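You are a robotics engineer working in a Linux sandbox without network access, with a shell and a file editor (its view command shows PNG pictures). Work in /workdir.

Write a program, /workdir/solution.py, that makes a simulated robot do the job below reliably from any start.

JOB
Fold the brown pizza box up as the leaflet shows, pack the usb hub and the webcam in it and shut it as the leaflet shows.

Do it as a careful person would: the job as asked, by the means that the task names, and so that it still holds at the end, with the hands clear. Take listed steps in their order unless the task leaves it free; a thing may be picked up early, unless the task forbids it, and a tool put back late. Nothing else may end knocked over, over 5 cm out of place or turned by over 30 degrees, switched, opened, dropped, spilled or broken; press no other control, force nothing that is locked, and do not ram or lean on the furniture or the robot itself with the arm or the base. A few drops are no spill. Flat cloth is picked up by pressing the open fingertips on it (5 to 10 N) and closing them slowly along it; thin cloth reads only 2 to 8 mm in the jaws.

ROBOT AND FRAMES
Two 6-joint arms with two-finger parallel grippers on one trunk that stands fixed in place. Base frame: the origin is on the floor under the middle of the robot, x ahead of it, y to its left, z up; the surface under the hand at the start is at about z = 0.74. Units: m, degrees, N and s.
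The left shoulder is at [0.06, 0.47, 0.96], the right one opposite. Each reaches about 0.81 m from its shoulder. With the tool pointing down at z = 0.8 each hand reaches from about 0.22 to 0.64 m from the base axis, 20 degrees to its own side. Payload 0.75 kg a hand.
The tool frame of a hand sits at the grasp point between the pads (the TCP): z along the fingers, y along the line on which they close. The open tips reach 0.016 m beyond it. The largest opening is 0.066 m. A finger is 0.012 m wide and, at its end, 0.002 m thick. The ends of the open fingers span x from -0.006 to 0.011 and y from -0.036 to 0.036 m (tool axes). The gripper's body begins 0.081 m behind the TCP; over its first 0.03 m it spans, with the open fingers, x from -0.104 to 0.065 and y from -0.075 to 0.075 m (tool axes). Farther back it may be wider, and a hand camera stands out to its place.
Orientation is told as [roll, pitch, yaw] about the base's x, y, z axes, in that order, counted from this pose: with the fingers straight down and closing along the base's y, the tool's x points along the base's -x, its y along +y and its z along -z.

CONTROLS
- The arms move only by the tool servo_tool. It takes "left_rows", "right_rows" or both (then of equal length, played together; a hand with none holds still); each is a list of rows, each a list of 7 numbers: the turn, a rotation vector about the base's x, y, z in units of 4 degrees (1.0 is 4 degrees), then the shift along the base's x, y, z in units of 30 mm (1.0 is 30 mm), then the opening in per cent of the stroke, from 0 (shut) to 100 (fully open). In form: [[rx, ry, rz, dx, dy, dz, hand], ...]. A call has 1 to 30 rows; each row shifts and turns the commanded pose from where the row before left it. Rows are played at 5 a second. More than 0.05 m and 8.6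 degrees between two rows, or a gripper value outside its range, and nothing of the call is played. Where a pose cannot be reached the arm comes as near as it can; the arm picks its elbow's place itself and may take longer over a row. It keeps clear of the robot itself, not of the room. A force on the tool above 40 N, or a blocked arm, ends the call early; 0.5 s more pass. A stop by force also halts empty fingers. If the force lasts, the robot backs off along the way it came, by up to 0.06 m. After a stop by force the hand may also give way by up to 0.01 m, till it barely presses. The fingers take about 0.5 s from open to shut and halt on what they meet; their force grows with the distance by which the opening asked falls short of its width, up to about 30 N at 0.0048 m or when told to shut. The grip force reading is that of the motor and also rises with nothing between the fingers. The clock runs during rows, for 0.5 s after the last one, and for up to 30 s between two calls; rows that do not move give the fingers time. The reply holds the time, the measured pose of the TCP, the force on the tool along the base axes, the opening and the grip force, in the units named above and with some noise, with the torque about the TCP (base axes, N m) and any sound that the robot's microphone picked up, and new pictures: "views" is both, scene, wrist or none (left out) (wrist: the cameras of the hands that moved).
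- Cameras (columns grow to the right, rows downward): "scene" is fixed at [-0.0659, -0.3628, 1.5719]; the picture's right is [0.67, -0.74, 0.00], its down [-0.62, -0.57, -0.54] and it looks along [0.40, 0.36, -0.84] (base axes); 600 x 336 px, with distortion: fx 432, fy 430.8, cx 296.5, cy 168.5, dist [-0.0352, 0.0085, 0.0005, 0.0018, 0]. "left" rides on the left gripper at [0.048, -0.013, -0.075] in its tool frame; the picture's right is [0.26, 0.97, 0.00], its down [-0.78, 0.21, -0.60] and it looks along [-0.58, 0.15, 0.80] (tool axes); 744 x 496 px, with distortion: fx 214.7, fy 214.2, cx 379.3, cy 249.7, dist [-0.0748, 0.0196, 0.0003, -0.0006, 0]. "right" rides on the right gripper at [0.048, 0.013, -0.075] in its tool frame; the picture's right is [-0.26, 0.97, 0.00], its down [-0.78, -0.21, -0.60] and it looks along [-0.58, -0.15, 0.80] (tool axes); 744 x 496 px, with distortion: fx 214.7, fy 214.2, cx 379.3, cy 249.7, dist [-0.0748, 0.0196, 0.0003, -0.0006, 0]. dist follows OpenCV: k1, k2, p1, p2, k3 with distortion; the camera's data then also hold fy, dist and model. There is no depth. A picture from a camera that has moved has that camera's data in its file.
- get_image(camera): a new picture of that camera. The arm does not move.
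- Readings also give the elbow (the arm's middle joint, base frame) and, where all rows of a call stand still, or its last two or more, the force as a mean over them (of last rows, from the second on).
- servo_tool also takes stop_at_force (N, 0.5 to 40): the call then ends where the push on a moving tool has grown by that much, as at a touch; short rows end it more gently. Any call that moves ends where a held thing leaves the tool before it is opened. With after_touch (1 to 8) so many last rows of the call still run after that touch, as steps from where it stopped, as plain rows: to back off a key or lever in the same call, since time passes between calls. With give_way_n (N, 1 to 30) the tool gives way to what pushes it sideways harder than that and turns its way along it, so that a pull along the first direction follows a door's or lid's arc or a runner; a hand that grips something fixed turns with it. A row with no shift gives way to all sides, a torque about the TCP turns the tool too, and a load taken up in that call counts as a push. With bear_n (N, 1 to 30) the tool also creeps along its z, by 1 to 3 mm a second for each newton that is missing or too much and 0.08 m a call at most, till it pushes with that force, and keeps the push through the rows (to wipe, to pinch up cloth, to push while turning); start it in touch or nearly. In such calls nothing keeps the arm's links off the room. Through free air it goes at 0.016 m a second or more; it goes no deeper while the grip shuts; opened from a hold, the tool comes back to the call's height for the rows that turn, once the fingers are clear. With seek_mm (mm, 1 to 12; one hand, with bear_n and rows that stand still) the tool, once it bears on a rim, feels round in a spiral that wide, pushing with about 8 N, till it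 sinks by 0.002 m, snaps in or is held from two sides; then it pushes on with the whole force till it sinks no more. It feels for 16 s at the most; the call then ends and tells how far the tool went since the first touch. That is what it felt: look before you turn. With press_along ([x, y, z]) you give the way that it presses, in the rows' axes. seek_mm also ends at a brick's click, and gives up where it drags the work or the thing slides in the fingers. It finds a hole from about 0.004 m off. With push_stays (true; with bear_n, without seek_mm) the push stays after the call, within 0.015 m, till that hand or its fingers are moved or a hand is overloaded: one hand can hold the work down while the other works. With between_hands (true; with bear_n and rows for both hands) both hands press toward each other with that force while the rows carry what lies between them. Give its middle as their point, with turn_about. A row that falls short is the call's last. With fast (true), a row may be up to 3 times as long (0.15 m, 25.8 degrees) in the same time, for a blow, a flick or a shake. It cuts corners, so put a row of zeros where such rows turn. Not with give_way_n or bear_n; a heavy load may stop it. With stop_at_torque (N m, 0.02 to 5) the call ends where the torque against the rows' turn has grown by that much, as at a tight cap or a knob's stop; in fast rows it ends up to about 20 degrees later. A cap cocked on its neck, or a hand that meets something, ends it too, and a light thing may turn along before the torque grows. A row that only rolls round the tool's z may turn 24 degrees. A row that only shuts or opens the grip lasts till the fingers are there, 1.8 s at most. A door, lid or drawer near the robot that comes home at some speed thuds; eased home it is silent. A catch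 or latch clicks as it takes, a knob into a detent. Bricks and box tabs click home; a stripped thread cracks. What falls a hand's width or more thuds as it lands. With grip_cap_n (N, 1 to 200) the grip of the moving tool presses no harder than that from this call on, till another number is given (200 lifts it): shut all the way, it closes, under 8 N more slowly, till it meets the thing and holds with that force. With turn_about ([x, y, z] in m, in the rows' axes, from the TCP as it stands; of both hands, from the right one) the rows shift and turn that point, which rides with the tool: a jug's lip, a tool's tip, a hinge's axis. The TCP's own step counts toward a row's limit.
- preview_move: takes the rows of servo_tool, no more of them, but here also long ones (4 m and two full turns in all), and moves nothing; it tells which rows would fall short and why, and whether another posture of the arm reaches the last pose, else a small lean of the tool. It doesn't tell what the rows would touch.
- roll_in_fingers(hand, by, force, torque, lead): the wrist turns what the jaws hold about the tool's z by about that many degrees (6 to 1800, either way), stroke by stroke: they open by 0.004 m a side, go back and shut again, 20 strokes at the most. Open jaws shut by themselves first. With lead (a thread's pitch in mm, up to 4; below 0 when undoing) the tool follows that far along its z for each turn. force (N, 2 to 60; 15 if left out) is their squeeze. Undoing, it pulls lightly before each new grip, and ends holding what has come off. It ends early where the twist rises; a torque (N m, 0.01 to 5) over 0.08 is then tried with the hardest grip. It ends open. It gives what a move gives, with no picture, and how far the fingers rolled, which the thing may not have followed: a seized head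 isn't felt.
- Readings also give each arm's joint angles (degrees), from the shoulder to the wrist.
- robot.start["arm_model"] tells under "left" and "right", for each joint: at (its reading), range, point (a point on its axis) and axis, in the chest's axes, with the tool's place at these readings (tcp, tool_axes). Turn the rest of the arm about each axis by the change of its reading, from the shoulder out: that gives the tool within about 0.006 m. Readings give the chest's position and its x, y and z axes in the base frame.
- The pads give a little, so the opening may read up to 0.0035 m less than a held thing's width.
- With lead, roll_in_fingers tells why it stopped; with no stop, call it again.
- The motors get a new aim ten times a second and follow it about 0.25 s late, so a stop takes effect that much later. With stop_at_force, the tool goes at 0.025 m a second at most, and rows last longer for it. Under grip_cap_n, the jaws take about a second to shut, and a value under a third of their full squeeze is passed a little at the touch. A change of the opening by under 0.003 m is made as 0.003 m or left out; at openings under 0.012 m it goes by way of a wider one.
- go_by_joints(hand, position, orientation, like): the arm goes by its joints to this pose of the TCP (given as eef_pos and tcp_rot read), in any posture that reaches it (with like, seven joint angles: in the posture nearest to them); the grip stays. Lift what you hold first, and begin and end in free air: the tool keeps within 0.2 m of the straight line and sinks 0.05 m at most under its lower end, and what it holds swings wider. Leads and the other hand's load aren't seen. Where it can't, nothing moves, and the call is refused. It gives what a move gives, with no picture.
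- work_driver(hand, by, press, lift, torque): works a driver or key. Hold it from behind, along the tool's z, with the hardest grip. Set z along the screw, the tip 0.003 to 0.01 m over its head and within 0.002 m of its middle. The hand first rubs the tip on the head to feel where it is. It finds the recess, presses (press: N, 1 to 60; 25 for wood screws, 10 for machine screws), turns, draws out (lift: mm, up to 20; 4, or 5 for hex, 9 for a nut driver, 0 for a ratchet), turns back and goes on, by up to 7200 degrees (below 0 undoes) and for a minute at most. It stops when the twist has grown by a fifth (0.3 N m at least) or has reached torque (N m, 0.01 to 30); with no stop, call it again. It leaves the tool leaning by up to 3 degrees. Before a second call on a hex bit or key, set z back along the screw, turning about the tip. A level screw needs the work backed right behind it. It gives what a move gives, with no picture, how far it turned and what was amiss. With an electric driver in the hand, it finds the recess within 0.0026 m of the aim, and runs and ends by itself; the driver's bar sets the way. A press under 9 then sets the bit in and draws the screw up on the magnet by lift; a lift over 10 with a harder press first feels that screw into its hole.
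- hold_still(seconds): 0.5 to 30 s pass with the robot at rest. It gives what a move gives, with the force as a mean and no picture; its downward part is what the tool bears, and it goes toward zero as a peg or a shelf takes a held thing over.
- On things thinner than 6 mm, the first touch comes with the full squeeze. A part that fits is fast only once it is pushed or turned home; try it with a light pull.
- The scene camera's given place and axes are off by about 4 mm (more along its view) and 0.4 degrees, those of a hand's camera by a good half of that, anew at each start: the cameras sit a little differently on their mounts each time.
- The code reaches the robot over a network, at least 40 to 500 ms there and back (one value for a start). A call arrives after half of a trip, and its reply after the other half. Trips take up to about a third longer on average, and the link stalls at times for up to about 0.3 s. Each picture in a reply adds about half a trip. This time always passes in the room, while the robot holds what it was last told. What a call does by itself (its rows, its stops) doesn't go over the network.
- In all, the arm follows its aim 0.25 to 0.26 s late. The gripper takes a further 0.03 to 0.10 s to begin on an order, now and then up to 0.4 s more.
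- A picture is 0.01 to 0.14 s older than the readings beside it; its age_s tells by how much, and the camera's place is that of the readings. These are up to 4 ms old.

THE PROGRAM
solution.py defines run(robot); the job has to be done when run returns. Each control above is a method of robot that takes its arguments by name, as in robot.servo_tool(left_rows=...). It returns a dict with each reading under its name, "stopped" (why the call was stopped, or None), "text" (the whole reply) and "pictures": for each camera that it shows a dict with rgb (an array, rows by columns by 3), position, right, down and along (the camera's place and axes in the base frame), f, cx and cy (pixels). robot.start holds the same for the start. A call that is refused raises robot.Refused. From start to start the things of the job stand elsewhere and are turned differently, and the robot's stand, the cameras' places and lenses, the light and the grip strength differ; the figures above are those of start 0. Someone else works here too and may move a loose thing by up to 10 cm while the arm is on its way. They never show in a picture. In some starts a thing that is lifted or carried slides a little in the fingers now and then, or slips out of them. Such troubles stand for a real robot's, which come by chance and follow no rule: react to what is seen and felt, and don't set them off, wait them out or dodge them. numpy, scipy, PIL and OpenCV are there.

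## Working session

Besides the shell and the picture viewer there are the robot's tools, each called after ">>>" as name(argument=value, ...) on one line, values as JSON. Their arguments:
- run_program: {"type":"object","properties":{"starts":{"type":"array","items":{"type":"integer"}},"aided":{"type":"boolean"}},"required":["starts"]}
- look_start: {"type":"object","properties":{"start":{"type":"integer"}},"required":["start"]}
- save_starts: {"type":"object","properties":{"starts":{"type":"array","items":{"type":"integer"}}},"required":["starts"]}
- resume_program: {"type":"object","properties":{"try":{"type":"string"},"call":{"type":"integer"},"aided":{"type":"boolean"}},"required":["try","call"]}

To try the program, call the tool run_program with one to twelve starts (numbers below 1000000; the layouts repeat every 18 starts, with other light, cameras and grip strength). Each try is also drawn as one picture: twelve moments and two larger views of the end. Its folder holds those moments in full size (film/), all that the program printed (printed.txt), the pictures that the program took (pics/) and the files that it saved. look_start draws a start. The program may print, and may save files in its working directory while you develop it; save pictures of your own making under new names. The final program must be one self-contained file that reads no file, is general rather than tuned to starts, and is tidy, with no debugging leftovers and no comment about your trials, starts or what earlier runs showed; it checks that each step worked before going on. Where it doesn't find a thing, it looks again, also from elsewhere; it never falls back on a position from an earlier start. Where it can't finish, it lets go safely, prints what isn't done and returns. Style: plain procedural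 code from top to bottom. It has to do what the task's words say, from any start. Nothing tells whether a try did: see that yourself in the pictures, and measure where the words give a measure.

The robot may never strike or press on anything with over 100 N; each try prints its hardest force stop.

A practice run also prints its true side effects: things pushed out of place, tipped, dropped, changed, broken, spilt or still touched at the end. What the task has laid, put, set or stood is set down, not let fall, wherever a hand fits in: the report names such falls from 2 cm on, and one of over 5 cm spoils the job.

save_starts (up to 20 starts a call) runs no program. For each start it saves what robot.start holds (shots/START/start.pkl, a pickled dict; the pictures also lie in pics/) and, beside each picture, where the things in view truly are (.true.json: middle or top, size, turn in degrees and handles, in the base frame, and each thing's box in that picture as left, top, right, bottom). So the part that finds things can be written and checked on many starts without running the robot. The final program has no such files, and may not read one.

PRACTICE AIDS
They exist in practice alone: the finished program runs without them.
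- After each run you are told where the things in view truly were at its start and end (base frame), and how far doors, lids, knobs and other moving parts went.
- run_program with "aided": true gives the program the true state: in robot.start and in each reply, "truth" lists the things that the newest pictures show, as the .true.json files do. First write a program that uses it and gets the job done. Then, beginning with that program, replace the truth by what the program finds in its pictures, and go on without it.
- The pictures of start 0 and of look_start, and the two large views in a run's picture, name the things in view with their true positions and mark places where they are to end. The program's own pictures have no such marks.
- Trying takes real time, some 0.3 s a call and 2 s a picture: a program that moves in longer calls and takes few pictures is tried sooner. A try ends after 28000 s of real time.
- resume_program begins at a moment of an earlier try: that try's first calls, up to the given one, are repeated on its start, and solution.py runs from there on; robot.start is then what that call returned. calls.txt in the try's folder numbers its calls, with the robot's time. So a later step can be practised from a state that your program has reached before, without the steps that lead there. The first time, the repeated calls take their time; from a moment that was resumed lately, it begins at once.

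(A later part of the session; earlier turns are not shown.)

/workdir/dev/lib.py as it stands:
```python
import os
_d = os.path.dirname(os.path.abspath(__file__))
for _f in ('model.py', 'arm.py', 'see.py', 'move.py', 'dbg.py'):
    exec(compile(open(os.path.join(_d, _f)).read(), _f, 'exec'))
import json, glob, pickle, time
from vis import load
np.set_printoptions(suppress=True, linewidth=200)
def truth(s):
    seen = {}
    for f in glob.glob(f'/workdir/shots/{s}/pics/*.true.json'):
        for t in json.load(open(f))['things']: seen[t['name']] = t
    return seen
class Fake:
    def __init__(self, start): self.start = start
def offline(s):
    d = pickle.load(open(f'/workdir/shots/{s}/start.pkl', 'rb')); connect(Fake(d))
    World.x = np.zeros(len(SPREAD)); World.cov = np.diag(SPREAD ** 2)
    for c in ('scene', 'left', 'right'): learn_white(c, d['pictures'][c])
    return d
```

```bash
cd /workdir/dev2; cat job.py
```

```text
# ---------------------------------------------------------------- holding and placing the box

# Where the box lies (x, y, yaw) so that both hands reach what they need for each part of the job.
SPOTS = {'side+': (0.345, 0.095, -3), 'side-': (0.39, 0.095, 2), 'front': (0.355, 0.095, -3), 'lid': (0.355, 0.045, 0)}


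def lies_at(spot, within, degrees):
    return np.linalg.norm(world.x[:2] - spot[:2]) < within and abs(world.x[2] - spot[2]) < degrees


def carried(hand, goal, share):
    """A hand's aim, carried along with the box for a share of its way to a goal."""
    (tip, R), middle, change = aimed_tip(hand), np.r_[world.x[:2], 0], share * (goal - world.x[BOX])
    return dict(tip=middle + np.r_[change[:2], 0] + yawed(change[2]) @ (tip - middle), axes=yawed(change[2]) @ R)


def hold_down(hand, x, y, lean):
    """Presses the blank onto the table with both fingertips."""
    def spot():
        return pose(x, y, 4.5, (0, lean), (0, -np.sign(lean)))
    if rig.holds[hand] != 'blank':
        aim_at(hand, spot, 60, 0.07)
        go(hand, [dict(spot(), back=0.012, speed=0.1), spot(), dict(force=(0, 0, -12), rows=3)], 0.04, see=True)
        rig.press[hand], rig.holds[hand] = press_for(hand, 13), 'blank'
        look(hand)
    if np.linalg.norm(tip_now(hand)[0] - spot()['tip']) > 0.025:
        raise Trouble('the blank is not under the fingers')


def slide(hand, goal, brace=0):
    """Slides the blank to a spot with the hand that holds it down, and then braces it with a force along X."""
    press = -rig.press[hand] * UP
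    for _ in range(4):
        if lies_at(goal, 0.005, 3):
            break
        way = np.r_[goal[:2] - world.x[:2], 0] / max(np.linalg.norm(goal[:2] - world.x[:2]), 0.01)
        go(hand, [dict(carried(hand, goal, t), force=press + 4.5 * way) for t in (0.02, 0.25, 0.5, 0.75, 1)] + [dict(rows=2)], 0.05, see=True)
        look(hand, moved=goal)
    if not lies_at(goal, 0.015, 7):
        raise Trouble('the blank does not slide to its place')
    lag = (tip_now(hand)[0] - aimed_tip(hand)[0]) * (1, 1, 0)
    go(hand, [dict(shift=lag, force=press + box_way(brace, 0, -6), rows=3)])


def leave_wall():
    go_free('right', [dict(force=NO_FORCE, rows=2), dict(grip=33, rows=2), dict(back=0.08)], 0.08, grip_cap_n=200, see=True)


def place_tray():
    """Slides the tray by its rolled front wall to where the lid is worked on."""
    def wall():
        return pose(10, -78, 20, (0, 0), (1, 0))
    if lies_at(SPOTS['lid'], 0.015, 5):
        return
    aim_at('right', wall, 40, 0.065)
    go('right', [dict(wall(), back=0.04, speed=0.1), wall(), dict(grip=0), dict(rows=2)], grip_cap_n=20)
    for _ in range(3):
        if opening('right') > 4 and not lies_at(SPOTS['lid'], 0.005, 3):
            go('right', [carried('right', SPOTS['lid'], 1), dict(rows=2)], see=True)
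            look('right', moved=SPOTS['lid'])
    leave_wall()
    look('right')
    if not lies_at(SPOTS['lid'], 0.015, 5):
        raise Trouble('the tray does not slide to its place')


def hold_tray(lean, force):
    """Holds the tray by pressing on the top of its rolled wall."""
    def spot():
        return pose(0, -73.5, 55, (0, -lean), (0, 1))
    if rig.holds['right'] != 'tray':
        look('right')
        place_tray()
        aim_at('right', spot, 60, 0.04)
        go('right', [dict(spot(), back=0.008, speed=0.1), spot(), dict(force=(0, 0, -force), rows=4)], 0.04, see=True)
        rig.holds['right'] = 'tray'
        look('right')
    if np.linalg.norm(tip_now('right')[0] - spot()['tip']) > 0.02:
        raise Trouble('the tray is not under the fingers')


# ---------------------------------------------------------------- starting a fold, and the side walls

# A crease's place for the fingers, the way to its panel's edge, the panel's width, and the side for the hand's mount.
CREASES = {'side+': ((81.5, 50), (1, 0), 51, (0, 1)), 'side-': ((-81.5, 50), (-1, 0), 51, (0, 1)),
           'flap': ((0, 286.2), (0, 1), 42.3, (1, 0)), 'inner': ((0, -139.3), (0, -1), 48.7, (1, 0))}
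INBOARD = 8.5


def straddle(hinge, inboard=INBOARD, tilt=-3, gap=STROKE, **more):
    """The inner fingertip on the card so many mm short of a crease, and the hand leaning away from the outer one."""
    place, way, _, mount = CREASES[hinge]
    way = np.array(way)
    return pose(*(place - (inboard - 0.1 * max(tilt, 0)) * way), 3, -tilt * way, mount, -way, gap, **more)


def pry(hand, hinge):
    """Starts a fold: the inner fingertip pins the card by the crease, the outer one nips the panel's edge, and the hand rolls."""
    place, way, width, _ = CREASES[hinge]
    inboard, top, stations = INBOARD, 27 if hinge == 'inner' else 24, []
    go_free(hand, [straddle(hinge, back=0.012)])
    for _ in range(3):
        stations += [straddle(hinge, inboard, back=0.008, speed=0.08), straddle(hinge, inboard, speed=0.04), dict(force=(0, 0, -12), rows=3)]
        go(hand, stations)
        landed = (at(*place, 3) - fingertip(hand, -box_way(*way))) @ box_way(*way) * 1000
        if abs(landed - INBOARD) < 3.5:
            break
        inboard, stations = inboard - 0.8 * (landed - INBOARD), [dict(force=NO_FORCE, rows=2), dict(back=0.008)]
    meet, press = width + landed, max(11, press_for(hand, 12))
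    closing = [straddle(hinge, inboard, gap=gap, grip=gap - 1) for gap in np.arange(meet, 63.5, 6)[::-1]]
    go(hand, [dict(force=-press * UP)] + closing, grip_cap_n=200)
    go(hand, [dict(grip=meet - 13), dict(rows=2)], grip_cap_n=8)
    go(hand, [straddle(hinge, inboard, tilt, opening(hand), grip=meet - 13) for tilt in np.linspace(0, top, 7)] + [dict(rows=2)], 0.12)
    gaps = np.linspace(opening(hand), STROKE, 4)
    stations = [straddle(hinge, inboard, top, gap, grip=last, force=(0, 0, 4 - press)) for gap, last in zip([*gaps[1:], STROKE], gaps)]
    stations += [straddle(hinge, inboard, tilt) for tilt in np.linspace(top, 0, 5)[1:]]
    go(hand, stations + [dict(force=NO_FORCE, rows=2), dict(back=0.012), dict(back=0.04, speed=0.1)], 0.16, grip_cap_n=200, see=True)


def start_fold(hand, hinge, least):
    """Pries at a flat panel till its edge stays off the table."""
    aim_at(hand, lambda: straddle(hinge), STROKE, 0.07)
    for _ in range(10):
        pry(hand, hinge)
        look(hand, **{hinge: max(fold(hinge), 5)})
        if fold(hinge) + (fold('top') if hinge == 'inner' else 0) > least:
            return
    raise Trouble('the edge of the %s panel does not come off the table' % hinge)


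def side_station(side, angle, below, push=(0, 0), **more):
    """The outer fingertip so many mm below a side wall's edge; push is along the wall and square to it."""
    place, way, width, mount = CREASES[side]
    (c, s), out = heading(angle), np.array([*way, 0])
    along, square = c * out + s * UP, c * UP - s * out
    tip = (*place, 1.5) + width * along - 1.5 * square - below * (along if angle > 90 else UP)
    return pose(*tip, out[:2] * np.interp(angle, (20, 70), (8, 0)), mount, way, force=push[1] * square - push[0] * along, **more)


def lift_side(side):
    """The outer pad bears on the raised edge of a side wall and lifts it past the angle where it could slip."""
    (_, way, width, _), rest = CREASES[side], min(fold(side), 68)
    below = min(width * math.sin(math.radians(rest)) - 0.5, 12)
    start = side_station(side, rest, below, shift=0.006 * box_way(*way))
    arc = [side_station(side, a, below, (np.interp(a, (35, 70), (7, 2)), np.interp(a, (rest, rest + 12), (0, 2.5))))
           for a in np.arange(rest + 3, 72, 4)]
    bear = side_station(side, rest, below, (7 * (rest < 45), 0), rows=5)
    go('left', [dict(start, back=0.015, speed=0.08), start, dict(rows=1), bear, dict(rows=1)] + arc, 0.04, see=True)
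    look('left', **{side: max(65, fold(side))})


def overbend_side(side, most, seconds):
    """Pushes a raised side wall on, down toward the floor, and holds it there a while."""
    place, way, _, _ = CREASES[side]
    arc = [side_station(side, a, np.interp(a, (110, 140), (12, 8)), (0, 2.5)) for a in range(75, most - 8, 6)]
    go('left', arc + [side_station(side, most - 6, 8, (0, 8), rows=3)], 0.05)
    for _ in range(6):
        offset = fingertip('left', box_way(*way)) - at(*place, 1.5)
        lack = most - 2.3 - math.degrees(math.atan2(offset[2], offset @ box_way(*way))) % 360
        if lack < 1.5:
            break
        go('left', [dict(force=rig.force['left'] - np.clip(0.6 * lack, 1.5, 4) * UP, rows=2), dict(rows=2)])
    go('left', [dict(force=rig.force['left'] + 4 * UP, rows=2)])
    wait(seconds)
    go_free('left', [side_station(side, a, 12) for a in range(most - 5, 60, -10)] + [dict(back=0.05)], 0.06, see=True)
    look('left', **{side: 88})
    look('left', **{'fear' + side[-1]: -10, 'bear' + side[-1]: -10})


def stand_up(side):
    for attempt in range(7):
        if fold(side) > 82:
            return
        if fold(side) < 25:
            start_fold('left', side, 3)
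        else:
            aim_at('left', lambda: straddle(side), STROKE, 0.07)
        lift_side(side)
        if fold(side) > 45:
            overbend_side(side, 149, 10 + 3 * attempt)
        else:
            go_free('left', [dict(force=NO_FORCE, rows=2), dict(back=0.05)], 0.06, see=True)
            look('left', **{side: 8})
    raise Trouble('a side wall does not stand')


def raise_sides():
    if not lies_at(SPOTS['side+'], 0.05, 10):
        hold_down('left', float(np.clip(1000 * (0.3 - world.x[0]), 0, 50)), 45, 10)
        slide('left', SPOTS['side+'])
    park('left')
    for side, brace in (('side+', 3), ('side-', -3)):
        if fold(side) < 82:
            hold_down('right', -10, -63, -41)
            slide('right', SPOTS[side], brace)
            stand_up(side)
    withdraw('right')


# ---------------------------------------------------------------- the ears

EAR_LEAN = {-1: -28, 1: 12}


def ear_signs(ear):
    return (1 if '+' in ear else -1), (1 if 'bear' in ear else -1)


def ear_station(ear, angle):
    """The outer fingertip low down on its arc round an ear's crease; toward the end the jaws shut and the hand leans inward."""
    (s, e), (c, n), (along, across) = ear_signs(ear), heading(87), heading(angle)
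    up, inward, onward = np.array([s * c, 0, n]), np.array([-s * n, 0, c]), np.array([0, e, 0])
    behind = across * onward - along * inward
    tip = (s * 81.5, e * 78.1, 1.5) + 14 * up + 44 * (along * onward + across * inward) + (2 + 5 * across) * behind
    gap, lean = np.interp(angle, (0, 80, 102, 130), (STROKE, 28, 28, 0)), np.interp(angle, (110, 160), (0, 24))
    return pose(*tip, (-s * lean, EAR_LEAN[e]), (0, 1), (s, 0), gap)


def tuck_ear(hand, ear):
    """Pushes an ear round its crease, and then sets its side wall upright again."""
    (s, e), side = ear_signs(ear), 'side' + ear[-1]
    for attempt in range(4):
        if fold(ear) > 76:
            return
        aim_at(hand, lambda: ear_station(ear, min(fold(ear), 60) - 18), STROKE, 0.06)
        look(hand, **{ear: fold(ear)})
        arc = [ear_station(ear, angle) for angle in [*np.arange(min(fold(ear), 60) - 18, 162, 11), 162]]
        go(hand, arc + [dict(rows=8 + 10 * attempt)])
        home = [ear_station(ear, angle) for angle in range(147, 55, -15)] + [dict(back=0.06)]
        nudge = [pose(s * x, e * 50, z, (0, EAR_LEAN[e]), (0, 1), (s, 0), 50) for x, z in ((100, 65), (100, 36), (79, 36), (94, 36), (94, 70))]
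        go_free(hand, home + nudge, 0.08, see=True)
        look(hand, **{side: 89})
        look(hand, **{ear: 83})
    raise Trouble('an ear does not stay folded')


def tuck_front_ears():
    hold_down('left', -15, 55, 42)
    slide('left', SPOTS['front'])
    tuck_ear('right', 'fear+')
    tuck_ear('right', 'fear-')


def tuck_back_ears():
    hold_tray(28, 18)
    tuck_ear('left', 'bear+')
    tuck_ear('left', 'bear-')


# ---------------------------------------------------------------- the front wall


def curl():
    return fold('top') + fold('inner')


def on_inner_wall(front, curled, radius):
    """A point (Y, Z) on the outer face of the inner wall, with the front wall and its roll folded by these angles."""
    wall, top, inner = (heading(180 - angle) for angle in (front, front + curled / 2, front + curled))
    return (-81.5, 1.5) + 51.1 * wall + 6.7 * top + radius * inner + 1.5 * heading(270 - front - curled)


def front_station(point, lean, gap, finger, **more):
    """The right hand with its near (-1) or far (+1) fingertip at a point (Y, Z) before the front wall."""
    return pose(10, *point, (0, -lean), (1, 0), (0, finger), gap, **more)


def raise_front():
    """Lifts the front wall, with its roll in line, on the ramp of the near finger's pad."""
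    ramp, edge = heading(125), on_inner_wall(fold('front'), curl(), 48.7)
    slack = min((edge[1] - 2.5) / ramp[1], 20)
    start = front_station(edge - slack * ramp - (10, 0), 30, 46, -1)
    approach('right', start, 46, back=0.03)
    path = [front_station(on_inner_wall(f, curl() + 0.3 * f, 48.7) - slack * ramp + (2, 0), 30, 46, -1) for f in range(0, 81, 8)]
    go('right', [start] + path + [dict(rows=3)], 0.05)
    go_free('right', path[:4:-1] + [dict(shift=box_way(0, -0.025)), dict(back=0.03)], 0.08, see=True)
    look('right', front=40, top=4, inner=10)


def roll_station(curled):
    """The far fingertip on the inner wall, and from a curl of 60 degrees on the near one behind the front wall."""
    point, lean = on_inner_wall(89, curled, 42), np.interp(curled, (60, 100, 150), (35, 24, 0))
    gap = min(STROKE, (point[0] - np.interp(curled, (50, 85, 130), (-98, -88, -85))) / math.cos(math.radians(lean)))
    return front_station(point, lean, gap, 1, force=(0, 0, -4 * max(0, heading(curled)[1])))


def roll_front():
    """The far fingertip rolls the inner wall over and down while the near one backs the front wall; a pinch then seats the tabs."""
    front, curled = fold('front'), curl()
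    start = front_station(on_inner_wall(front, curled, 40) - (22, 0), 35, 0, 1)
    approach('right', start, 0, back=0.04)
    rise = [front_station(on_inner_wall(front + t * (88 - front), curled + t * (40 - curled), 40), 35, 0, 1) for t in np.arange(6) / 6]
    go('right', [start] + rise + [roll_station(c) for c in range(40, 101, 10)], 0.05)
    go('right', [roll_station(c) for c in range(110, 131, 10)], 0.05)
    go('right', [roll_station(c) for c in range(140, 161, 10)], 0.05)
    go('right', [front_station((-78, 11), 0, 0, 1, force=NO_FORCE, rows=3), dict(rows=3)], 0.04)
    go('right', [dict(force=box_way(0, -10), rows=3), dict(rows=2)], grip_cap_n=6)
    go('right', [dict(force=box_way(0, -10, -10), rows=3), dict(rows=2)])
    leave_wall()
    look('right', front=90, top=82, inner=98)


def front_is_locked():
    return fold('front') > 82 and curl() > 160


def fold_front():
    for _ in range(6):
        if front_is_locked():
            withdraw('left', 0.1)
            return
        tuck_front_ears()
        if fold('front') < 15:
            start_fold('right', 'inner', 3)
            raise_front()
        if fold('front') > 15:
            roll_front()
    raise Trouble('the front wall does not lock')


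# ---------------------------------------------------------------- the lid


def lid_end(back, lid):
    """Where (Y, Z) the lid's far crease is."""
    return (81.5, 1.5) + 51.1 * heading(back) + 153.6 * heading(back + lid)


def raise_lid():
    """Curls the flap's edge off the table and lifts flap, lid and back wall on the ramp of the far finger's pad."""
    def edge(back):
        tilt = back + min(9, back) + fold('flap')
        return lid_end(back, min(9, back)) + 42.3 * heading(tilt) + 1.5 * heading(tilt - 90), heading(max(55, tilt))

    def station(back, away=0):
        (point, ramp), slack = edge(back), (edge(0)[0][1] - 2.5) / heading(55)[1]
        return pose(0, *(point - np.interp(back, (15, 60), (slack, 22)) * ramp + (away - 2, 0)), (0, 30), (1, 0), (0, 1), 46)
    hold_tray(28, 18)
    for _ in range(4):
        if fold('back') > 15:
            withdraw('right', 0.04)
            return
        start_fold('left', 'flap', 4)
        approach('left', station(0, 12), 46, back=0.03)
        go('left', [station(0, 12)] + [station(back) for back in (0, 1, 2, 4, 7, 10, 14)], 0.05)
        go('left', [station(back) for back in range(18, 93, 5)] + [dict(rows=10)], 0.1)
        go_free('left', [station(back) for back in range(80, 25, -7)] + [dict(shift=box_way(0, 0.03, -0.005)), dict(back=0.04)], see=True)
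        look('left', 'right', back=35, lid=0)
    raise Trouble('the lid does not rise')


def corner_station(back, lid, down=0, forward=0):
    """The left hand astride the lid's crease: one fingertip on the lid and, from about 65 degrees on, the other behind the back wall."""
    inward = heading(back + lid + 90)
    front = lid_end(back, lid) - np.interp(back + lid, (94, 110), (20, 96)) * heading(max(back + lid, 60)) - 2.5 * inward
    span, lean = (83.5, 40) - front, np.interp(back + lid, (45, 110, 140), (55, 45, 38))
    lean = min(lean, math.degrees(math.atan2(-span[1], span[0]))) if lid > 45 else lean
    return pose(0, *front, (0, lean), (1, 0), (0, -1), min(STROKE, np.linalg.norm(span)), force=(0, *(down * inward - (forward, 0))))


def tip_lid(most):
    """Pushes the lid from behind till the back wall stands and the lid's crease is bent by this angle."""
    def start():
        return corner_station(fold('back') - 8, fold('lid'))
    aim_at('left', start, STROKE, 0.05)
    back, lid = fold('back'), fold('lid')
    rise = [corner_station(b, lid + 10 * (b - back) / (90 - back), 1) for b in np.arange(back, 90, 6)]
    go('left', [start()] + rise + [corner_station(90, a, 1.5) for a in np.arange(most, lid + 8, -4)[::-1]] + [dict(rows=2)], 0.05)
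    doubt([slot('back'), slot('lid')], (1, 4), (90, most))


def let_lid_back(lid):
    go_free('left', [corner_station(90 - 52 * t, lid + (24 - lid) * t) for t in np.linspace(0.1, 1, 10)] + [dict(back=0.05)], 0.12, see=True)
    look('left', 'right', back=46, lid=32)


def stand_lid():
    """Bends the back wall and the lid till the lid stays about upright."""
    hold_tray(40, 14)
    for _ in range(3):
        if fold('back') + fold('lid') > 62:
            return
        tip_lid(58)
        wait(5)
        let_lid_back(58)
    raise Trouble('the lid does not stand')


def on_lid(point, **folds):
    """A place on the flat blank's lid, in mm, and the lid's axes, in the base frame."""
    R, p = (frame[NAMES.index('lid')] for frame in frames_now(**folds))
    return p + R @ point / 1000, R


def pinch_station(hinge, angle, **more):
    """The jaws across a wing or the flap of the raised lid; as the flap folds, the lid leans back."""
    if hinge == 'flap':
        crease, R = on_lid((10, 286.2, 0), back=fold('back') - 0.1 * angle, lid=fold('lid') - 0.1 * angle)
        out, along, radius, tilt, mount = R[:, 1], -R[:, 0], 0.022, heading(65), -1
    else:
        side = 1 if '+' in hinge else -1
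        crease, R = on_lid((77 * side, 252, 0))
        out, along, radius, tilt, mount = side * R[:, 0], R[:, 1], 0.034, heading(22), 1
    panel = heading(angle) @ (out, R[:, 2])
    return dict(tip=crease + radius * panel, axes=axes_of(-tilt @ (along, panel), mount * panel), **more)


def rise_over_lid():
    """Moves the left hand along the lid till it is beyond its end."""
    end, R = on_lid((0, 350, 0))
    go_free('left', [dict(shift=max(0, (end - aimed_tip('left')[0]) @ R[:, 1]) * R[:, 1])], 0.12, see=True)


def pinch_over(hinge, most, seconds):
    """Pinches a wing or the flap and turns it about its crease."""
    aim_at('left', lambda: pinch_station(hinge, fold(hinge)), 46, 0.06)
    look('left', back=fold('back'), lid=fold('lid'))
    rest, end = fold(hinge), 0.62 * (most - 15)
    go_free('left', [pinch_station(hinge, rest, back=0.03)], 0.08)
    go('left', [pinch_station(hinge, rest), dict(grip=0, rows=1), dict(rows=1)])
    go('left', [pinch_station(hinge, a) for a in np.arange(most, rest + 3, -6)[::-1]] + [dict(rows=3)], 0.2)
    wait(seconds)
    home = [pinch_station(hinge, a) for a in np.linspace(most, end, 10)]
    go_free('left', home + [dict(grip=26, rows=2), dict(back=0.05, speed=0.08)], 0.2)
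    if hinge == 'flap':
        go_free('left', [dict(shift=0.08 * UP)], 0.12, see=True)
    else:
        rise_over_lid()
    doubt(slot(hinge), 10, end)
    look('left', 'right', back=fold('back') - 12 * (hinge == 'flap'), lid=fold('lid'))
    look('left', 'right', **{hinge: end})


def fold_wings_and_flap():
    stand_lid()
    for wing, x in (('wing+', 70), ('wing-', -70)):
        for attempt in range(3):
            if fold(wing) < 86:
                if wing == 'wing-':
                    approach('left', dict(pinch_station(wing, 60), tip=on_lid((x, 335, 60))[0]), 46, back=0)
                pinch_over(wing, 158 + 2 * attempt, 15 + 7 * attempt)
        if fold(wing) < 80:
            raise Trouble('a wing does not stay folded')
    for _ in range(3):
        if fold('flap') > 45:
            return
        pinch_over('flap', 118, 0.5)
    raise Trouble('the flap does not stay folded')


def blade_station(lid, flap, push=0):
    """The right hand's shut fingertips on the outer face of the flap."""
    along, inward = heading(90 + lid + flap), heading(180 + lid + flap)
    return pose(0, *(lid_end(90, lid) + 23 * along - 2 * inward), (0, -48), (1, 0), grip=0, force=(0, *(push * inward)))


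def tuck_flap():
    """The left hand lowers the lid while the right one bends the flap in behind the front wall."""
    withdraw('right', 0.06)
    approach('right', blade_station(fold('lid'), fold('flap')), 0, back=0.045, see=True)
    held = fold('lid')
    look('right', lid=held + 2, flap=fold('flap'))
    lid, flap = fold('lid'), fold('flap')
    go_free('right', [dict(blade_station(lid, flap), back=0.012)], 0.06)
    go('right', [blade_station(lid, flap)], 0.04)
    for first, last in (((lid, flap, 0, 1.5), (68, 105, 4.5, 2.5)), ((68, 105, 4.5, 2.5), (80, 100, 4.5, 4))):
        rows = np.linspace(first, last, 12)
        go_both([corner_station(90, angle + held - lid, down, push) for angle, _, push, down in rows] + [{}] * 2,
                [blade_station(angle, bend, push) for angle, bend, push, _ in rows] + [{}] * 2)
    go_both([corner_station(90, 82, 4, push) for push in (3.5, 2.5, 1.5, 0.5)],
            [dict(force=NO_FORCE, rows=2), dict(shift=box_way(0, -0.01, 0.002), rows=2), dict(shift=box_way(0, -0.03, 0.02), rows=3)], see=True)
    look('right', lid=88, flap=90)


def is_shut():
    return fold('back') + fold('lid') > 174 and min(fold('flap'), fold('wing+'), fold('wing-')) > 75


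def shut_lid():
    for _ in range(4):
        hold_tray(40, 14)
        approach('left', dict(corner_station(fold('back') - 8, fold('lid')), shift=0.12 * UP), STROKE, back=0.06)
        tip_lid(62)
        tuck_flap()
        if fold('flap') < 70:
            let_lid_back(70)
            look('left', 'right', flap=62)
            continue
        go('left', [corner_station(90, a, 8) for a in range(83, 93, 2)] + [dict(rows=5)], 0.04)
        go_free('left', [dict(force=NO_FORCE, rows=2), dict(shift=(0, 0.004, 0.03), grip=STROKE), dict(shift=(0, 0.03, 0.08))], 0.04)
        park('right')
        wait(10)
        look('left', 'right', back=88, lid=92)
        if is_shut():
            return
    raise Trouble('the lid does not stay shut')


# ---------------------------------------------------------------- the job


def connect(robot):
    rig.robot, rig.reply = robot, robot.start
    world.x, world.cov = np.zeros(len(SPREAD)), np.diag(SPREAD ** 2)
    for hand in HANDS:
        rig.arms[hand] = read_chain(robot.start, hand)
        rig.grip[hand], rig.bias[hand], rig.holds[hand] = opening(hand), np.zeros(6), None
        resync(hand)
    for name in ERRORS:
        world.white[name] = table_colour(robot.start['pictures'][name])
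    for view in views_of(*HANDS):
        seat_camera(view)


def survey():
    """Finds the blank, and lets each hand learn its own errors from it."""
    for attempt in range(3):
        world.x[:2] = 0.35, 0.1
        share, spot = find_box(views_of(*ERRORS), range(-180, 180, 3))
        if share > 0.5:
            break
        hover('left', (0.32, 0.42 - 0.12 * attempt, 1.0), (1, 0, 0))
        hover('right', LOOKOUTS[attempt], (1, 0, 0))
    else:
        raise Trouble('the blank is not to be seen')
    doubt(BOX, (0.02, 0.02, 4), spot)
    estimate(views_of('scene'))
    hover('right', LOOKOUTS[0], (1, 0, 0))
    hover('left', (np.clip(world.x[0] + 0.02, 0.3, 0.45), max(world.x[1] + 0.1, 0.17), 0.95), (1, 0, 0), see=True)
    for hand in HANDS:
        estimate(views_of(hand), searched=True)
    look(*ERRORS)


def back_off():
    """Opens the hands where they are and lifts them clear."""
    for hand in HANDS:
        resync(hand)
        for stations in ([dict(grip=min(STROKE, opening(hand) + 14), rows=4)], [dict(back=0.04)],
                         [dict(shift=UP * np.clip(0.93 - tip_now(hand)[0][2], 0, 0.12))]):
            try:
                go_free(hand, stations, 0.06, grip_cap_n=200)
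            except Trouble:
                continue


STEPS = [('find the blank', survey, ()), ('make room to fold', make_room, ()),
         ('raise the side walls', raise_sides, ('side+', 'side-')), ('tuck the front ears in', tuck_front_ears, ('fear+', 'fear-')),
         ('fold the front wall', fold_front, ('front', 'inner')), ('tuck the back ears in', tuck_back_ears, ('bear+', 'bear-')),
         ('raise the lid', raise_lid, ('back', 'lid')), ('pack the usb hub and the webcam', pack, ()),
         ('fold the wings and the flap', fold_wings_and_flap, ('back', 'lid', 'wing+', 'wing-', 'flap')),
         ('shut the lid', shut_lid, ('back', 'lid', 'flap'))]


def persist(step, hinges):
    """Does a step; after trouble the hands back off, the box is measured anew, and the step is taken up again."""
    for tries_left in (2, 1, 0):
        try:
            return step()
        except Trouble:
            back_off()
            if not tries_left:
                raise
        if step is not survey:
            hover('right', LOOKOUTS[0], (1, 0, 0))
            hover('left', (0.38, 0.26, 1.03), (1, 0, 0), see=True)
            look(*ERRORS, **{hinge: max(fold(hinge), 75) for hinge in hinges})


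def run(robot):
    connect(robot)
    for index, (_, step, hinges) in enumerate(STEPS):
        try:
            persist(step, hinges)
        except Trouble as reason:
            print('Stopped, because %s. Not done: %s.' % (reason, '; '.join(name for name, _, _ in STEPS[index:])))
            return
    park('left')
    print('The box is folded, packed and shut.')
```

```bash
cd /workdir/dev2; cat items.py dbg.py lib.py; cat /tmp/t2.py
```

```text
# ---------------------------------------------------------------- the things to pack

# Length, width and height in m, and the X of each one's place in the box.
ITEMS = {'usb hub': ((0.090, 0.034, 0.017), 27), 'webcam': ((0.074, 0.030, 0.019), -27)}
LOOKOUTS = [(0.40, -0.12, 0.97), (0.32, -0.15, 0.97), (0.49, -0.17, 0.97), (0.38, -0.28, 1.0), (0.33, -0.02, 0.97)]
PLATFORM = (0.177, 0.835)


def item_maps(view, name):
    """How much each pixel looks like this item (+1) or not (-1), and how much like bare table or card."""
    red, green, blue = np.moveaxis(view['balanced'], -1, 0)
    light, level = view['light'], np.percentile(view['light'], 92)
    teal = (np.minimum(green, blue) - red) / (light + 15)
    colour = (view['balanced'].max(2) - view['balanced'].min(2)) / (light + 25)
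    bare = np.maximum(np.clip((light / level - 0.45) / 0.1, 0, 1) * (colour < 0.15), view['card'] > 0.5)
    if name == 'usb hub':
        like = np.minimum((teal - 0.17) / 0.1, (blue / (green + 1) - 0.75) / 0.1)
    else:
        like = np.minimum((0.5 - light / level) / 0.1, (0.2 - np.maximum(teal, view['tint'] / (light + 8))) / 0.07)
    like = cv2.morphologyEx(np.clip(like, -1, 1).astype(np.float32), cv2.MORPH_CLOSE, np.ones((5, 5)))
    return like * view['open'], bare.astype(np.float32) * view['open']


def footprint(name, spot, margin=0.0):
    """Points that cover an item at this x, y and yaw."""
    length, width, _ = ITEMS[name][0]
    grid = np.array(np.meshgrid(np.linspace(-1, 1, 11) * (length / 2 + margin), np.linspace(-1, 1, 5) * (width / 2 + margin)))
    return grid.reshape(2, -1).T @ yawed(spot[2])[:2, :2].T + spot[:2]


def in_box_frame(points):
    return (points - world.x[:2]) @ yawed(world.x[2])[:2, :2] * 1000


def floor_under(spot):
    return TABLE + CARD * (np.abs(in_box_frame(np.array(spot[:2]))).max() < 80)


def outline_item(view, like, name, spot):
    """Refines an item's x, y and yaw till its outline holds the most of what looks like it."""
    cam, (length, width, height) = true_camera(view), ITEMS[name][0]
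    corners = np.array(block(-length / 2, length / 2, -width / 2, width / 2, 0.001, height - 0.001))

    def misfit(change):
        uv = project(cam, corners @ yawed(spot[2] + change[2]).T + (*(spot[:2] + change[:2] / 1000), floor_under(spot)))
        mask = np.zeros(like.shape, np.uint8)
        cv2.fillConvexPoly(mask, cv2.convexHull(np.round(uv * 16).astype(np.int32)), 255, cv2.LINE_AA, 4)
        return -float(np.vdot(mask, like))
    best = minimize(misfit, np.zeros(3), method='Nelder-Mead', options=dict(initial_simplex=np.r_[np.zeros((1, 3)), 4 * np.eye(3)], maxfev=90))
    return spot + best.x * (0.001, 0.001, 1)


def spot_item(view, name):
    """Where a picture shows an item on the table or in the box, as x, y and yaw, or None."""
    step, (length, width, height) = 0.002, ITEMS[name][0]
    like, bare = item_maps(view, name)
    flat_like, flat_bare = (table_map(view, image, TABLE + 0.7 * height, step) for image in (like, bare))
    grid, found = np.moveaxis(np.mgrid[-36:37, -36:37], 0, -1) * step, []
    for yaw in range(0, 180, 10):
        beyond = np.max(np.abs(grid @ yawed(yaw)[:2, :2]) - (length / 2, width / 2), -1)
        inside, around = (beyond < -0.002).astype(np.float32), ((beyond > 0.007) & (beyond < 0.015)).astype(np.float32)
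        score = np.minimum(0.5 + 0.5 * cv2.filter2D(flat_like, -1, inside / inside.sum()), cv2.filter2D(flat_bare, -1, around / around.sum()) + 0.2)
        score += 0.1 * cv2.filter2D(flat_like, -1, inside / inside.sum() - around / around.sum())
        i, j = np.unravel_index(score.argmax(), score.shape)
        found.append((score[i, j], (i * step, j * step - 0.5, yaw)))
    score, spot = max(found)
    return outline_item(view, like, name, np.array(spot)) if score > ITEM_SCORE else None


ITEM_SCORE = 0.85


def find_item(name):
    """Looks for an item with the right hand's camera from one place after another, and with the scene camera."""
    for lookout in LOOKOUTS:
        hover('right', lookout, (1, 0, 0), see=True)
        for camera in ('right', 'scene'):
            spot = spot_item(views_of(camera)[0], name)
            if spot is not None:
                world.items[name] = spot
                return
    raise Trouble('the %s is not to be seen' % name)


def clears_platform(tip, R):
    points = tip + (np.concatenate(hand_parts(STROKE)) - TIP) @ R.T
    return np.max(points[:, ::2] - PLATFORM, axis=1).min() > 0.012


def grasp_at(spot, hold):
    """The station for an item at a spot; hold is the hand's lean along it and across it, and a turn by 0 or 180 degrees."""
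    lean, slant, flip = hold
    R = yawed(spot[2] + flip) @ axes_of((*np.tan(np.radians([lean, slant])), -1), (1, 0, 0))
    return dict(tip=np.array([*spot[:2], floor_under(spot) + 0.004 + 0.016 * abs(math.tan(math.radians(slant)))]), axes=R)


def can_grasp(spot, hold):
    station = grasp_at(spot, hold)
    postures = [posture_for('right', station['tip'] + lift * UP, station['axes']) for lift in (0, 0.08)]
    return clears_platform(station['tip'], station['axes']) and all(q is not None and q[2] > 0.45 and abs(q[5]) < 2.9 for q in postures)


def choose_hold(spot, goal):
    """The most upright hold that works for taking an item and for setting it down, with the mount away from the shoulder if it can be."""
    outward = heading(spot[2]) @ (spot[:2] - rig.arms['right'].points[1, :2]) > 0
    for slant, lean, flip in itertools.product((0, 7, -7, 14, -14, 20, -20), (10, 22), (0, 180) if outward else (180, 0)):
        if can_grasp(spot, (lean, slant, flip)) and can_grasp(goal, (lean, slant, 0)):
            return lean, slant, flip
    raise Trouble('an item lies out of reach')


def pick(name, goal):
    """Takes an item with the right hand, looking again on the way down. Gives the hold, or None if it missed."""
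    width, steady = ITEMS[name][0][1] * 1000, 0
    for _ in range(8):
        spot = world.items[name]
        hold = choose_hold(spot, goal)
        station = grasp_at(spot, hold)
        go_free('right', [dict(shift=UP * max(0, TABLE + 0.085 - aimed_tip('right')[0][2]))] * (steady == 0)
                + [dict(station, shift=UP * (0.035 if steady else 0.085), swing=True, grip=width + 24)], see=True)
        seen = spot_item(views_of('right')[0], name)
        if seen is None:
            go_free('right', [dict(shift=0.05 * UP)])
            find_item(name)
        else:
            world.items[name] = seen
        steady = (steady + 1) * (seen is not None and np.linalg.norm(seen[:2] - spot[:2]) < (0.006 if steady else 0.02))
        if steady == 2:
            station = grasp_at(seen, hold)
            go('right', [dict(station, shift=0.022 * UP), station, dict(rows=1)], 0.05)
            go('right', [dict(grip=0), dict(rows=3)], grip_cap_n=15)
            return hold if 12 < opening('right') < width + 5 else None
    raise Trouble('the %s does not stay in its place' % name)


def let_go():
    go_free('right', [dict(grip=max(opening('right') + 12, 30), rows=3), dict(shift=0.03 * UP, speed=0.06), dict(shift=0.055 * UP)],
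            grip_cap_n=200, see=True)


def bring(name, goal, there):
    """Carries an item to a spot and sets it down, till a look shows that it is there; goal is a function of the estimate."""
    for _ in range(5):
        if there(world.items[name]):
            return
        hold = pick(name, goal())
        if hold is not None:
            station = grasp_at(goal(), (*hold[:2], 0))
            height = 0.07 if floor_under(goal()) > TABLE else 0.035
            go_free('right', [dict(shift=0.015 * UP, speed=0.05), dict(shift=(height - 0.015) * UP), dict(station, shift=height * UP, swing=True)], see=True)
            if opening('right') > 12:
                look('right')
                go_free('right', [dict(grasp_at(goal(), (*hold[:2], 0)), shift=0.022 * UP)], 0.08)
            if opening('right') > 12:
                go('right', [grasp_at(goal(), (*hold[:2], 0)), dict(rows=1)], 0.04)
        let_go()
        seen = spot_item(look('right')[0], name)
        if seen is None:
            find_item(name)
        else:
            world.items[name] = seen
    if not there(world.items[name]):
        raise Trouble('the %s could not be moved' % name)


def in_the_way(name, spot):
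    """Whether an item lies where the blank will be slid, or where the right hand works before it."""
    points = footprint(name, spot, 0.012)
    for x, y, yaw in [*np.linspace(world.x[BOX], SPOTS['side+'], 6), SPOTS['side-'], SPOTS['front']]:
        local = (points - (x, y)) @ yawed(yaw)[:2, :2]
        if np.any(label_at(local) >= 0):
            return True
    return bool(np.any((np.abs(local[:, 0] - 0.01) < 0.03) & (local[:, 1] > -0.23)))


def free_spot(name):
    """The roomiest spot near by on the bare table where an item is not in the way."""
    bare = 0
    for lookout in LOOKOUTS[:3]:
        hover('right', lookout, (1, 0, 0), see=True)
        view = views_of('right')[0]
        bare = np.maximum(bare, table_map(view, item_maps(view, name)[1] * (view['card'] < 0.5)))
    bare = cv2.medianBlur((bare > 0.5).astype(np.uint8), 3)

    def cells(points):
        return np.round((points + (0, 0.5)) / 0.004).astype(np.int32)
    cv2.fillConvexPoly(bare, cv2.convexHull(cells(footprint(name, world.items[name], 0.016))[:, ::-1].copy()), 1)
    room = cv2.distanceTransform(bare, cv2.DIST_L2, 5) * 0.004
    spots = [np.array([x, y, 0]) for x in np.arange(0.28, 0.53, 0.01) for y in np.arange(-0.27, -0.11, 0.01)]
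    choices = [(min(room[tuple(cells(footprint(name, s)).T)].min(), 0.035) + 0.05 * s[1], k) for k, s in enumerate(spots)
               if not in_the_way(name, s + (0, 0.008, 0))]
    if not choices or max(choices)[0] < 0:
        raise Trouble('there is no room for the %s' % name)
    return spots[max(choices)[1]]


def make_room():
    for name in ITEMS:
        find_item(name)
    for name in sorted(ITEMS, key=lambda name: world.items[name][1]):
        if in_the_way(name, world.items[name]):
            goal = free_spot(name)
            bring(name, lambda: goal, lambda spot: not in_the_way(name, spot))


def packed(name, spot):
    """Whether an item lies in the box, clear of the wings, the flap and the other item's place."""
    x, y = in_box_frame(footprint(name, spot)).T
    x = x * np.sign(ITEMS[name][1])
    return x.min() > -2 and x.max() < 66 and y.min() > -63 and y.max() < 70


def pack():
    park('left')
    for name, (_, x) in ITEMS.items():
        find_item(name)
        bring(name, lambda: np.array([*at(x, -3, 0)[:2], world.x[2] + 90]), lambda spot: packed(name, spot))


# ================================================================ development only
import pickle, zlib, base64, traceback, time, sys
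DBG = SimpleNamespace(n=0, looks=0, truth={}, last={}, log=[], start=None, depth=0, post=None, step=0, stale=set(), cpu=0)
PARTS = {'front wall': 'front', 'wall top': 'top', 'inner wall': 'inner', 'back wall': 'back', 'lid': 'lid', 'lid flap': 'flap',
         'right side': 'side+', 'left side': 'side-', 'right front ear': 'fear+', 'left front ear': 'fear-',
         'right back ear': 'bear+', 'left back ear': 'bear-', 'right lid wing': 'wing+', 'left lid wing': 'wing-'}


def fmt(a, d=1):
    return '(' + ' '.join('%.*f' % (d, v) for v in a) + ')'


def in_box(p):
    return yawed(world.x[2]).T @ (p - at(0, 0, 0)) * 1000


def true_state(reply):
    out, t = {}, reply.get('truth') or []
    for thing in (t['things'] if isinstance(t, dict) else t):
        n = thing['name'][16:]
        if thing['name'].startswith('brown pizza box') and n in PARTS: out[PARTS[n]] = thing['now']
        if thing['name'] in ITEMS: out[thing['name']] = (*thing['centre'], thing['yaw'], thing.get('tilt', 0))
        if thing['name'] == 'brown pizza box': out['box'] = (*thing['centre'], thing['yaw'], thing['tilt'])
    return out


def where():
    return '/'.join(f.name for f in traceback.extract_stack() if f.name in globals() and f.name not in ('run', 'persist', 'where', 'play', 'go', 'go_free', 'estimate', 'look', 'job', 'approach', 'hover', 'spot_item', 'go_both', 'main'))[-46:]


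class Counted:
    def __init__(self, robot):
        self.robot, self.start, self.Refused = robot, robot.start, robot.Refused
        DBG.truth = true_state(robot.start)

    def __getattr__(self, name):
        def call(**kw):
            try:
                r = getattr(self.robot, name)(**kw)
            except self.Refused as e:
                print('!! refused', str(e)[:200]); raise
            DBG.n += 1
            if name != 'get_image': DBG.truth = {}
            if r.get('pictures'): DBG.truth = dict(DBG.truth, **true_state(r))
            if name != 'get_image':
                DBG.log.append(dict(kind='move', call=DBG.n, where=where(), reply={k: v for k, v in r.items() if k not in ('pictures', 'truth')}, x=world.x.copy(),
                                    hands={h: dict(aim=rig.aim[h], force=rig.force[h], grip=rig.grip[h]) for h in HANDS if h + '_rows' in kw}))
                if r.get('stopped') and 'left the tool' not in r['stopped']: print('!! #%d stop %s: %s' % (DBG.n, where(), r['stopped'][:160]))
                for l in r['text'].split('\n'):
                    if 'heard' in l and ('thud' in l or VERBOSE): print('   #%d' % DBG.n, l[:100])
            return r
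        return call


def slim(views):
    return [dict({k: w for k, w in v.items() if k not in ('rgb', 'balanced', 'tint', 'light', 'open', 'card', 'q', 'mount')}, crc=zlib.crc32(np.ascontiguousarray(v['rgb']).tobytes())) for v in views]


def readings():
    return {k: v for k, v in rig.reply.items() if k not in ('pictures', 'truth', 'text')}


_estimate, _look, _spot_item, _back_off, _persist = estimate, look, spot_item, back_off, persist


def estimate(views, moved=None, searched=False, **expected):
    before, t0 = (world.x.copy(), world.cov.copy()), time.process_time()
    result = _estimate(views, moved, searched, **expected)
    DBG.looks += 1; DBG.cpu += time.process_time() - t0
    DBG.log.append(dict(kind='look', call=DBG.n, n=DBG.looks, where=where(), before=before, x=world.x.copy(), truth=DBG.truth, views=slim(views), reply=readings(),
                        args=dict(moved=moved, searched=searched, **expected), result=result))
    if result[0] <= LOST and result[1] >= 25 or searched and DBG.step: print(' ? #%d L%d %s %s share %.2f/%d%s' % (DBG.n, DBG.looks, where(), ''.join(v['name'][0] for v in views), *result, ' searched' * searched))
    return result


def look(*cameras, moved=None, **expected):
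    views = _look(*cameras, moved=moved, **expected)
    t, notes = DBG.truth, []
    for h in HINGES:
        if h in t and h in expected and abs(t[h] - fold(h)) > (5 if h != 'top' else 9) or h in t and abs(t[h] - fold(h)) > 12:
            notes.append('%s %.0f TRUE %.0f%s' % (h, fold(h), t[h], '' if h in expected else '~'))
            if GUARD and abs(t[h] - fold(h)) > GUARD: doubt(slot(h), 1.5, t[h])
    if 'box' in t and (np.hypot(*(world.x[:2] - t['box'][:2])) > 0.012 or abs(world.x[2] - t['box'][3]) > 3 or t['box'][4] > 2):
        notes.append('box %s TRUE %s' % (fmt(world.x[:3] * (1000, 1000, 1), 0), fmt(np.array(t['box']) * (1000, 1000, 1000, 1, 1), 0)))
        if GUARD and np.hypot(*(world.x[:2] - t['box'][:2])) > 0.02: doubt(BOX, (0.003, 0.003, 1), (*t['box'][:2], t['box'][3]))
    if notes: print(' ! #%d L%d %s %s' % (DBG.n, DBG.looks, where()[-28:], '; '.join(notes)))
    if VERBOSE and expected: print('   #%d L%d %s %s' % (DBG.n, DBG.looks, where()[-20:], ' '.join('%s %.0f/%.0f' % (h, fold(h), t.get(h, np.nan)) for h in expected)))
    return views


def spot_item(view, name):
    spot, t = _spot_item(view, name), DBG.truth.get(name)
    DBG.log.append(dict(kind='item', call=DBG.n, where=where(), name=name, x=world.x.copy(), truth=DBG.truth, views=slim([view]), reply=readings(), spot=spot))
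    if t and spot is not None and (np.hypot(*(spot[:2] - t[:2])) > 0.014 or abs((spot[2] - t[3] + 90) % 180 - 90) > 6 or t[4] > 3) or VERBOSE > 1:
        print(' ! #%d %s %s %s TRUE %s' % (DBG.n, name, view['name'], None if spot is None else fmt(spot * (1000, 1000, 1), 0), t and fmt(np.array(t) * (1000, 1000, 1000, 1, 1), 0)))
    return spot


def back_off():
    print('!! #%d TROUBLE' % DBG.n, sys.exc_info()[1], '@', '/'.join(f.name for f in traceback.extract_tb(sys.exc_info()[2]))[-70:])
    if STOP_AT_TROUBLE: raise SystemExit
    _back_off()


def checkpoint(name):
    state = dict(dbg={k: getattr(DBG, k) for k in ('n', 'looks', 'start', 'step')}, world=vars(world),
                 rig={k: v for k, v in vars(rig).items() if k not in ('robot', 'reply', 'arms')}, reply=readings())
    pickle.dump(state, open('cp_%s.pkl' % name, 'wb'))


def persist(step, hinges):
    DBG.step = [s[1] for s in STEPS].index(step)
    checkpoint(DBG.step); n, k = DBG.n, len(DBG.log)
    if DBG.step > LAST_STEP: raise SystemExit
    _persist(step, hinges)
    seen = {}
    for e in DBG.log[k:]:
        if e['kind'] == 'look': seen.update(e['truth'])
    pries = sum(1 for e in DBG.log[k:] if e['kind'] == 'look' and e['where'].endswith('start_fold') and not e['args']['searched'])
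    print('%d %s #%d-%d %s%s' % (DBG.step, step.__name__[:9], n, DBG.n, ' '.join('%s %.0f/%.0f' % (h, fold(h), seen.get(h, np.nan)) for h in hinges), ' pries %d' % pries if pries else ''))


job = run


def run(robot):
    try:
        if BLOB:
            state = pickle.loads(base64.b64decode(BLOB))
            vars(DBG).update(state['dbg']); vars(world).update(state['world']); vars(rig).update(state['rig'])
            rig.arms = {h: read_chain(DBG.start, h) for h in HANDS}
            rig.robot, rig.reply = Counted(robot), dict(state['reply'], **{k: v for k, v in robot.start.items() if k != 'pictures'})
            for _, step, hinges in STEPS[DBG.step:]: persist(step, hinges)
        else:
            DBG.start = {k: robot.start[k] for k in ('arm_model', 'chest position', 'chest axes')}
            job(Counted(robot))
    except SystemExit:
        pass
    except Exception:
        print(traceback.format_exc()[-900:])
    print('cpu %.0f of %.0f' % (DBG.cpu, time.process_time()))
    pickle.dump(dict(start=DBG.start, log=DBG.log, white=world.white), open('log.pkl', 'wb'))


GUARD, VERBOSE, STOP_AT_TROUBLE, LAST_STEP = 8, 0, False, 99
import os
_d = os.path.dirname(os.path.abspath(__file__))
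for _f in os.environ.get('PARTS', 'model arm see move items job').split():
    if os.path.exists(os.path.join(_d, _f + '.py')): exec(compile(open(os.path.join(_d, _f + '.py')).read(), _f + '.py', 'exec'))
import json, glob, pickle, time, sys
np.set_printoptions(suppress=True, linewidth=200, precision=2)
def fmt(a, d=1): return '(' + ' '.join('%.*f' % (d, v) for v in a) + ')'
def truth(s):
    seen = {}
    for f in glob.glob(f'/workdir/shots/{s}/pics/*.true.json'):
        for t in json.load(open(f))['things']: seen[t['name']] = t
    return seen
import sys; sys.path.insert(0,'/workdir/dev2')
import lib; from lib import *
class F:
    def __init__(s,d): s.start=d
def one(s):
    d=pickle.load(open(f'/workdir/shots/{s}/start.pkl','rb')); connect(F(d)); T=truth(s); b=T['brown pizza box']; bt=np.array([*b['centre'][:2],b['yaw']])
    world.x[:2]=0.35,0.1; t0=time.time()
    share,spot=find_box(views_of(*ERRORS),range(-180,180,3)); o='%2d %.2f %s'%(s,share,fmt((spot-bt)*(1000,1000,1),0))
    doubt(BOX,(0.02,0.02,4),spot); o+=' scene %.2f/%d'%estimate(views_of('scene'))
    for h in HANDS: o+=' %s %.2f/%d'%(h[0],*estimate(views_of(h),searched=True))
    o+=' all %.2f/%d'%estimate(views_of(*ERRORS))+fmt((world.x[:3]-bt)*(1000,1000,1),0)
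    for n in ITEMS:
        for c in ('right','scene'):
            sp=spot_item(views_of(c)[0],n); t=T[n]
            o+=' %s:%s'%(n[0]+c[0],'-' if sp is None else fmt((*(sp[:2]-t['centre'][:2])*1000,(sp[2]-t['yaw']+90)%180-90),0))
    return o+' white %.0f %.0f %.0f'%tuple(world.white[c][1] for c in ERRORS)+' %.0fs'%(time.time()-t0)
from multiprocessing import Pool
print('\n'.join(Pool(2).map(one,range(18))))
```

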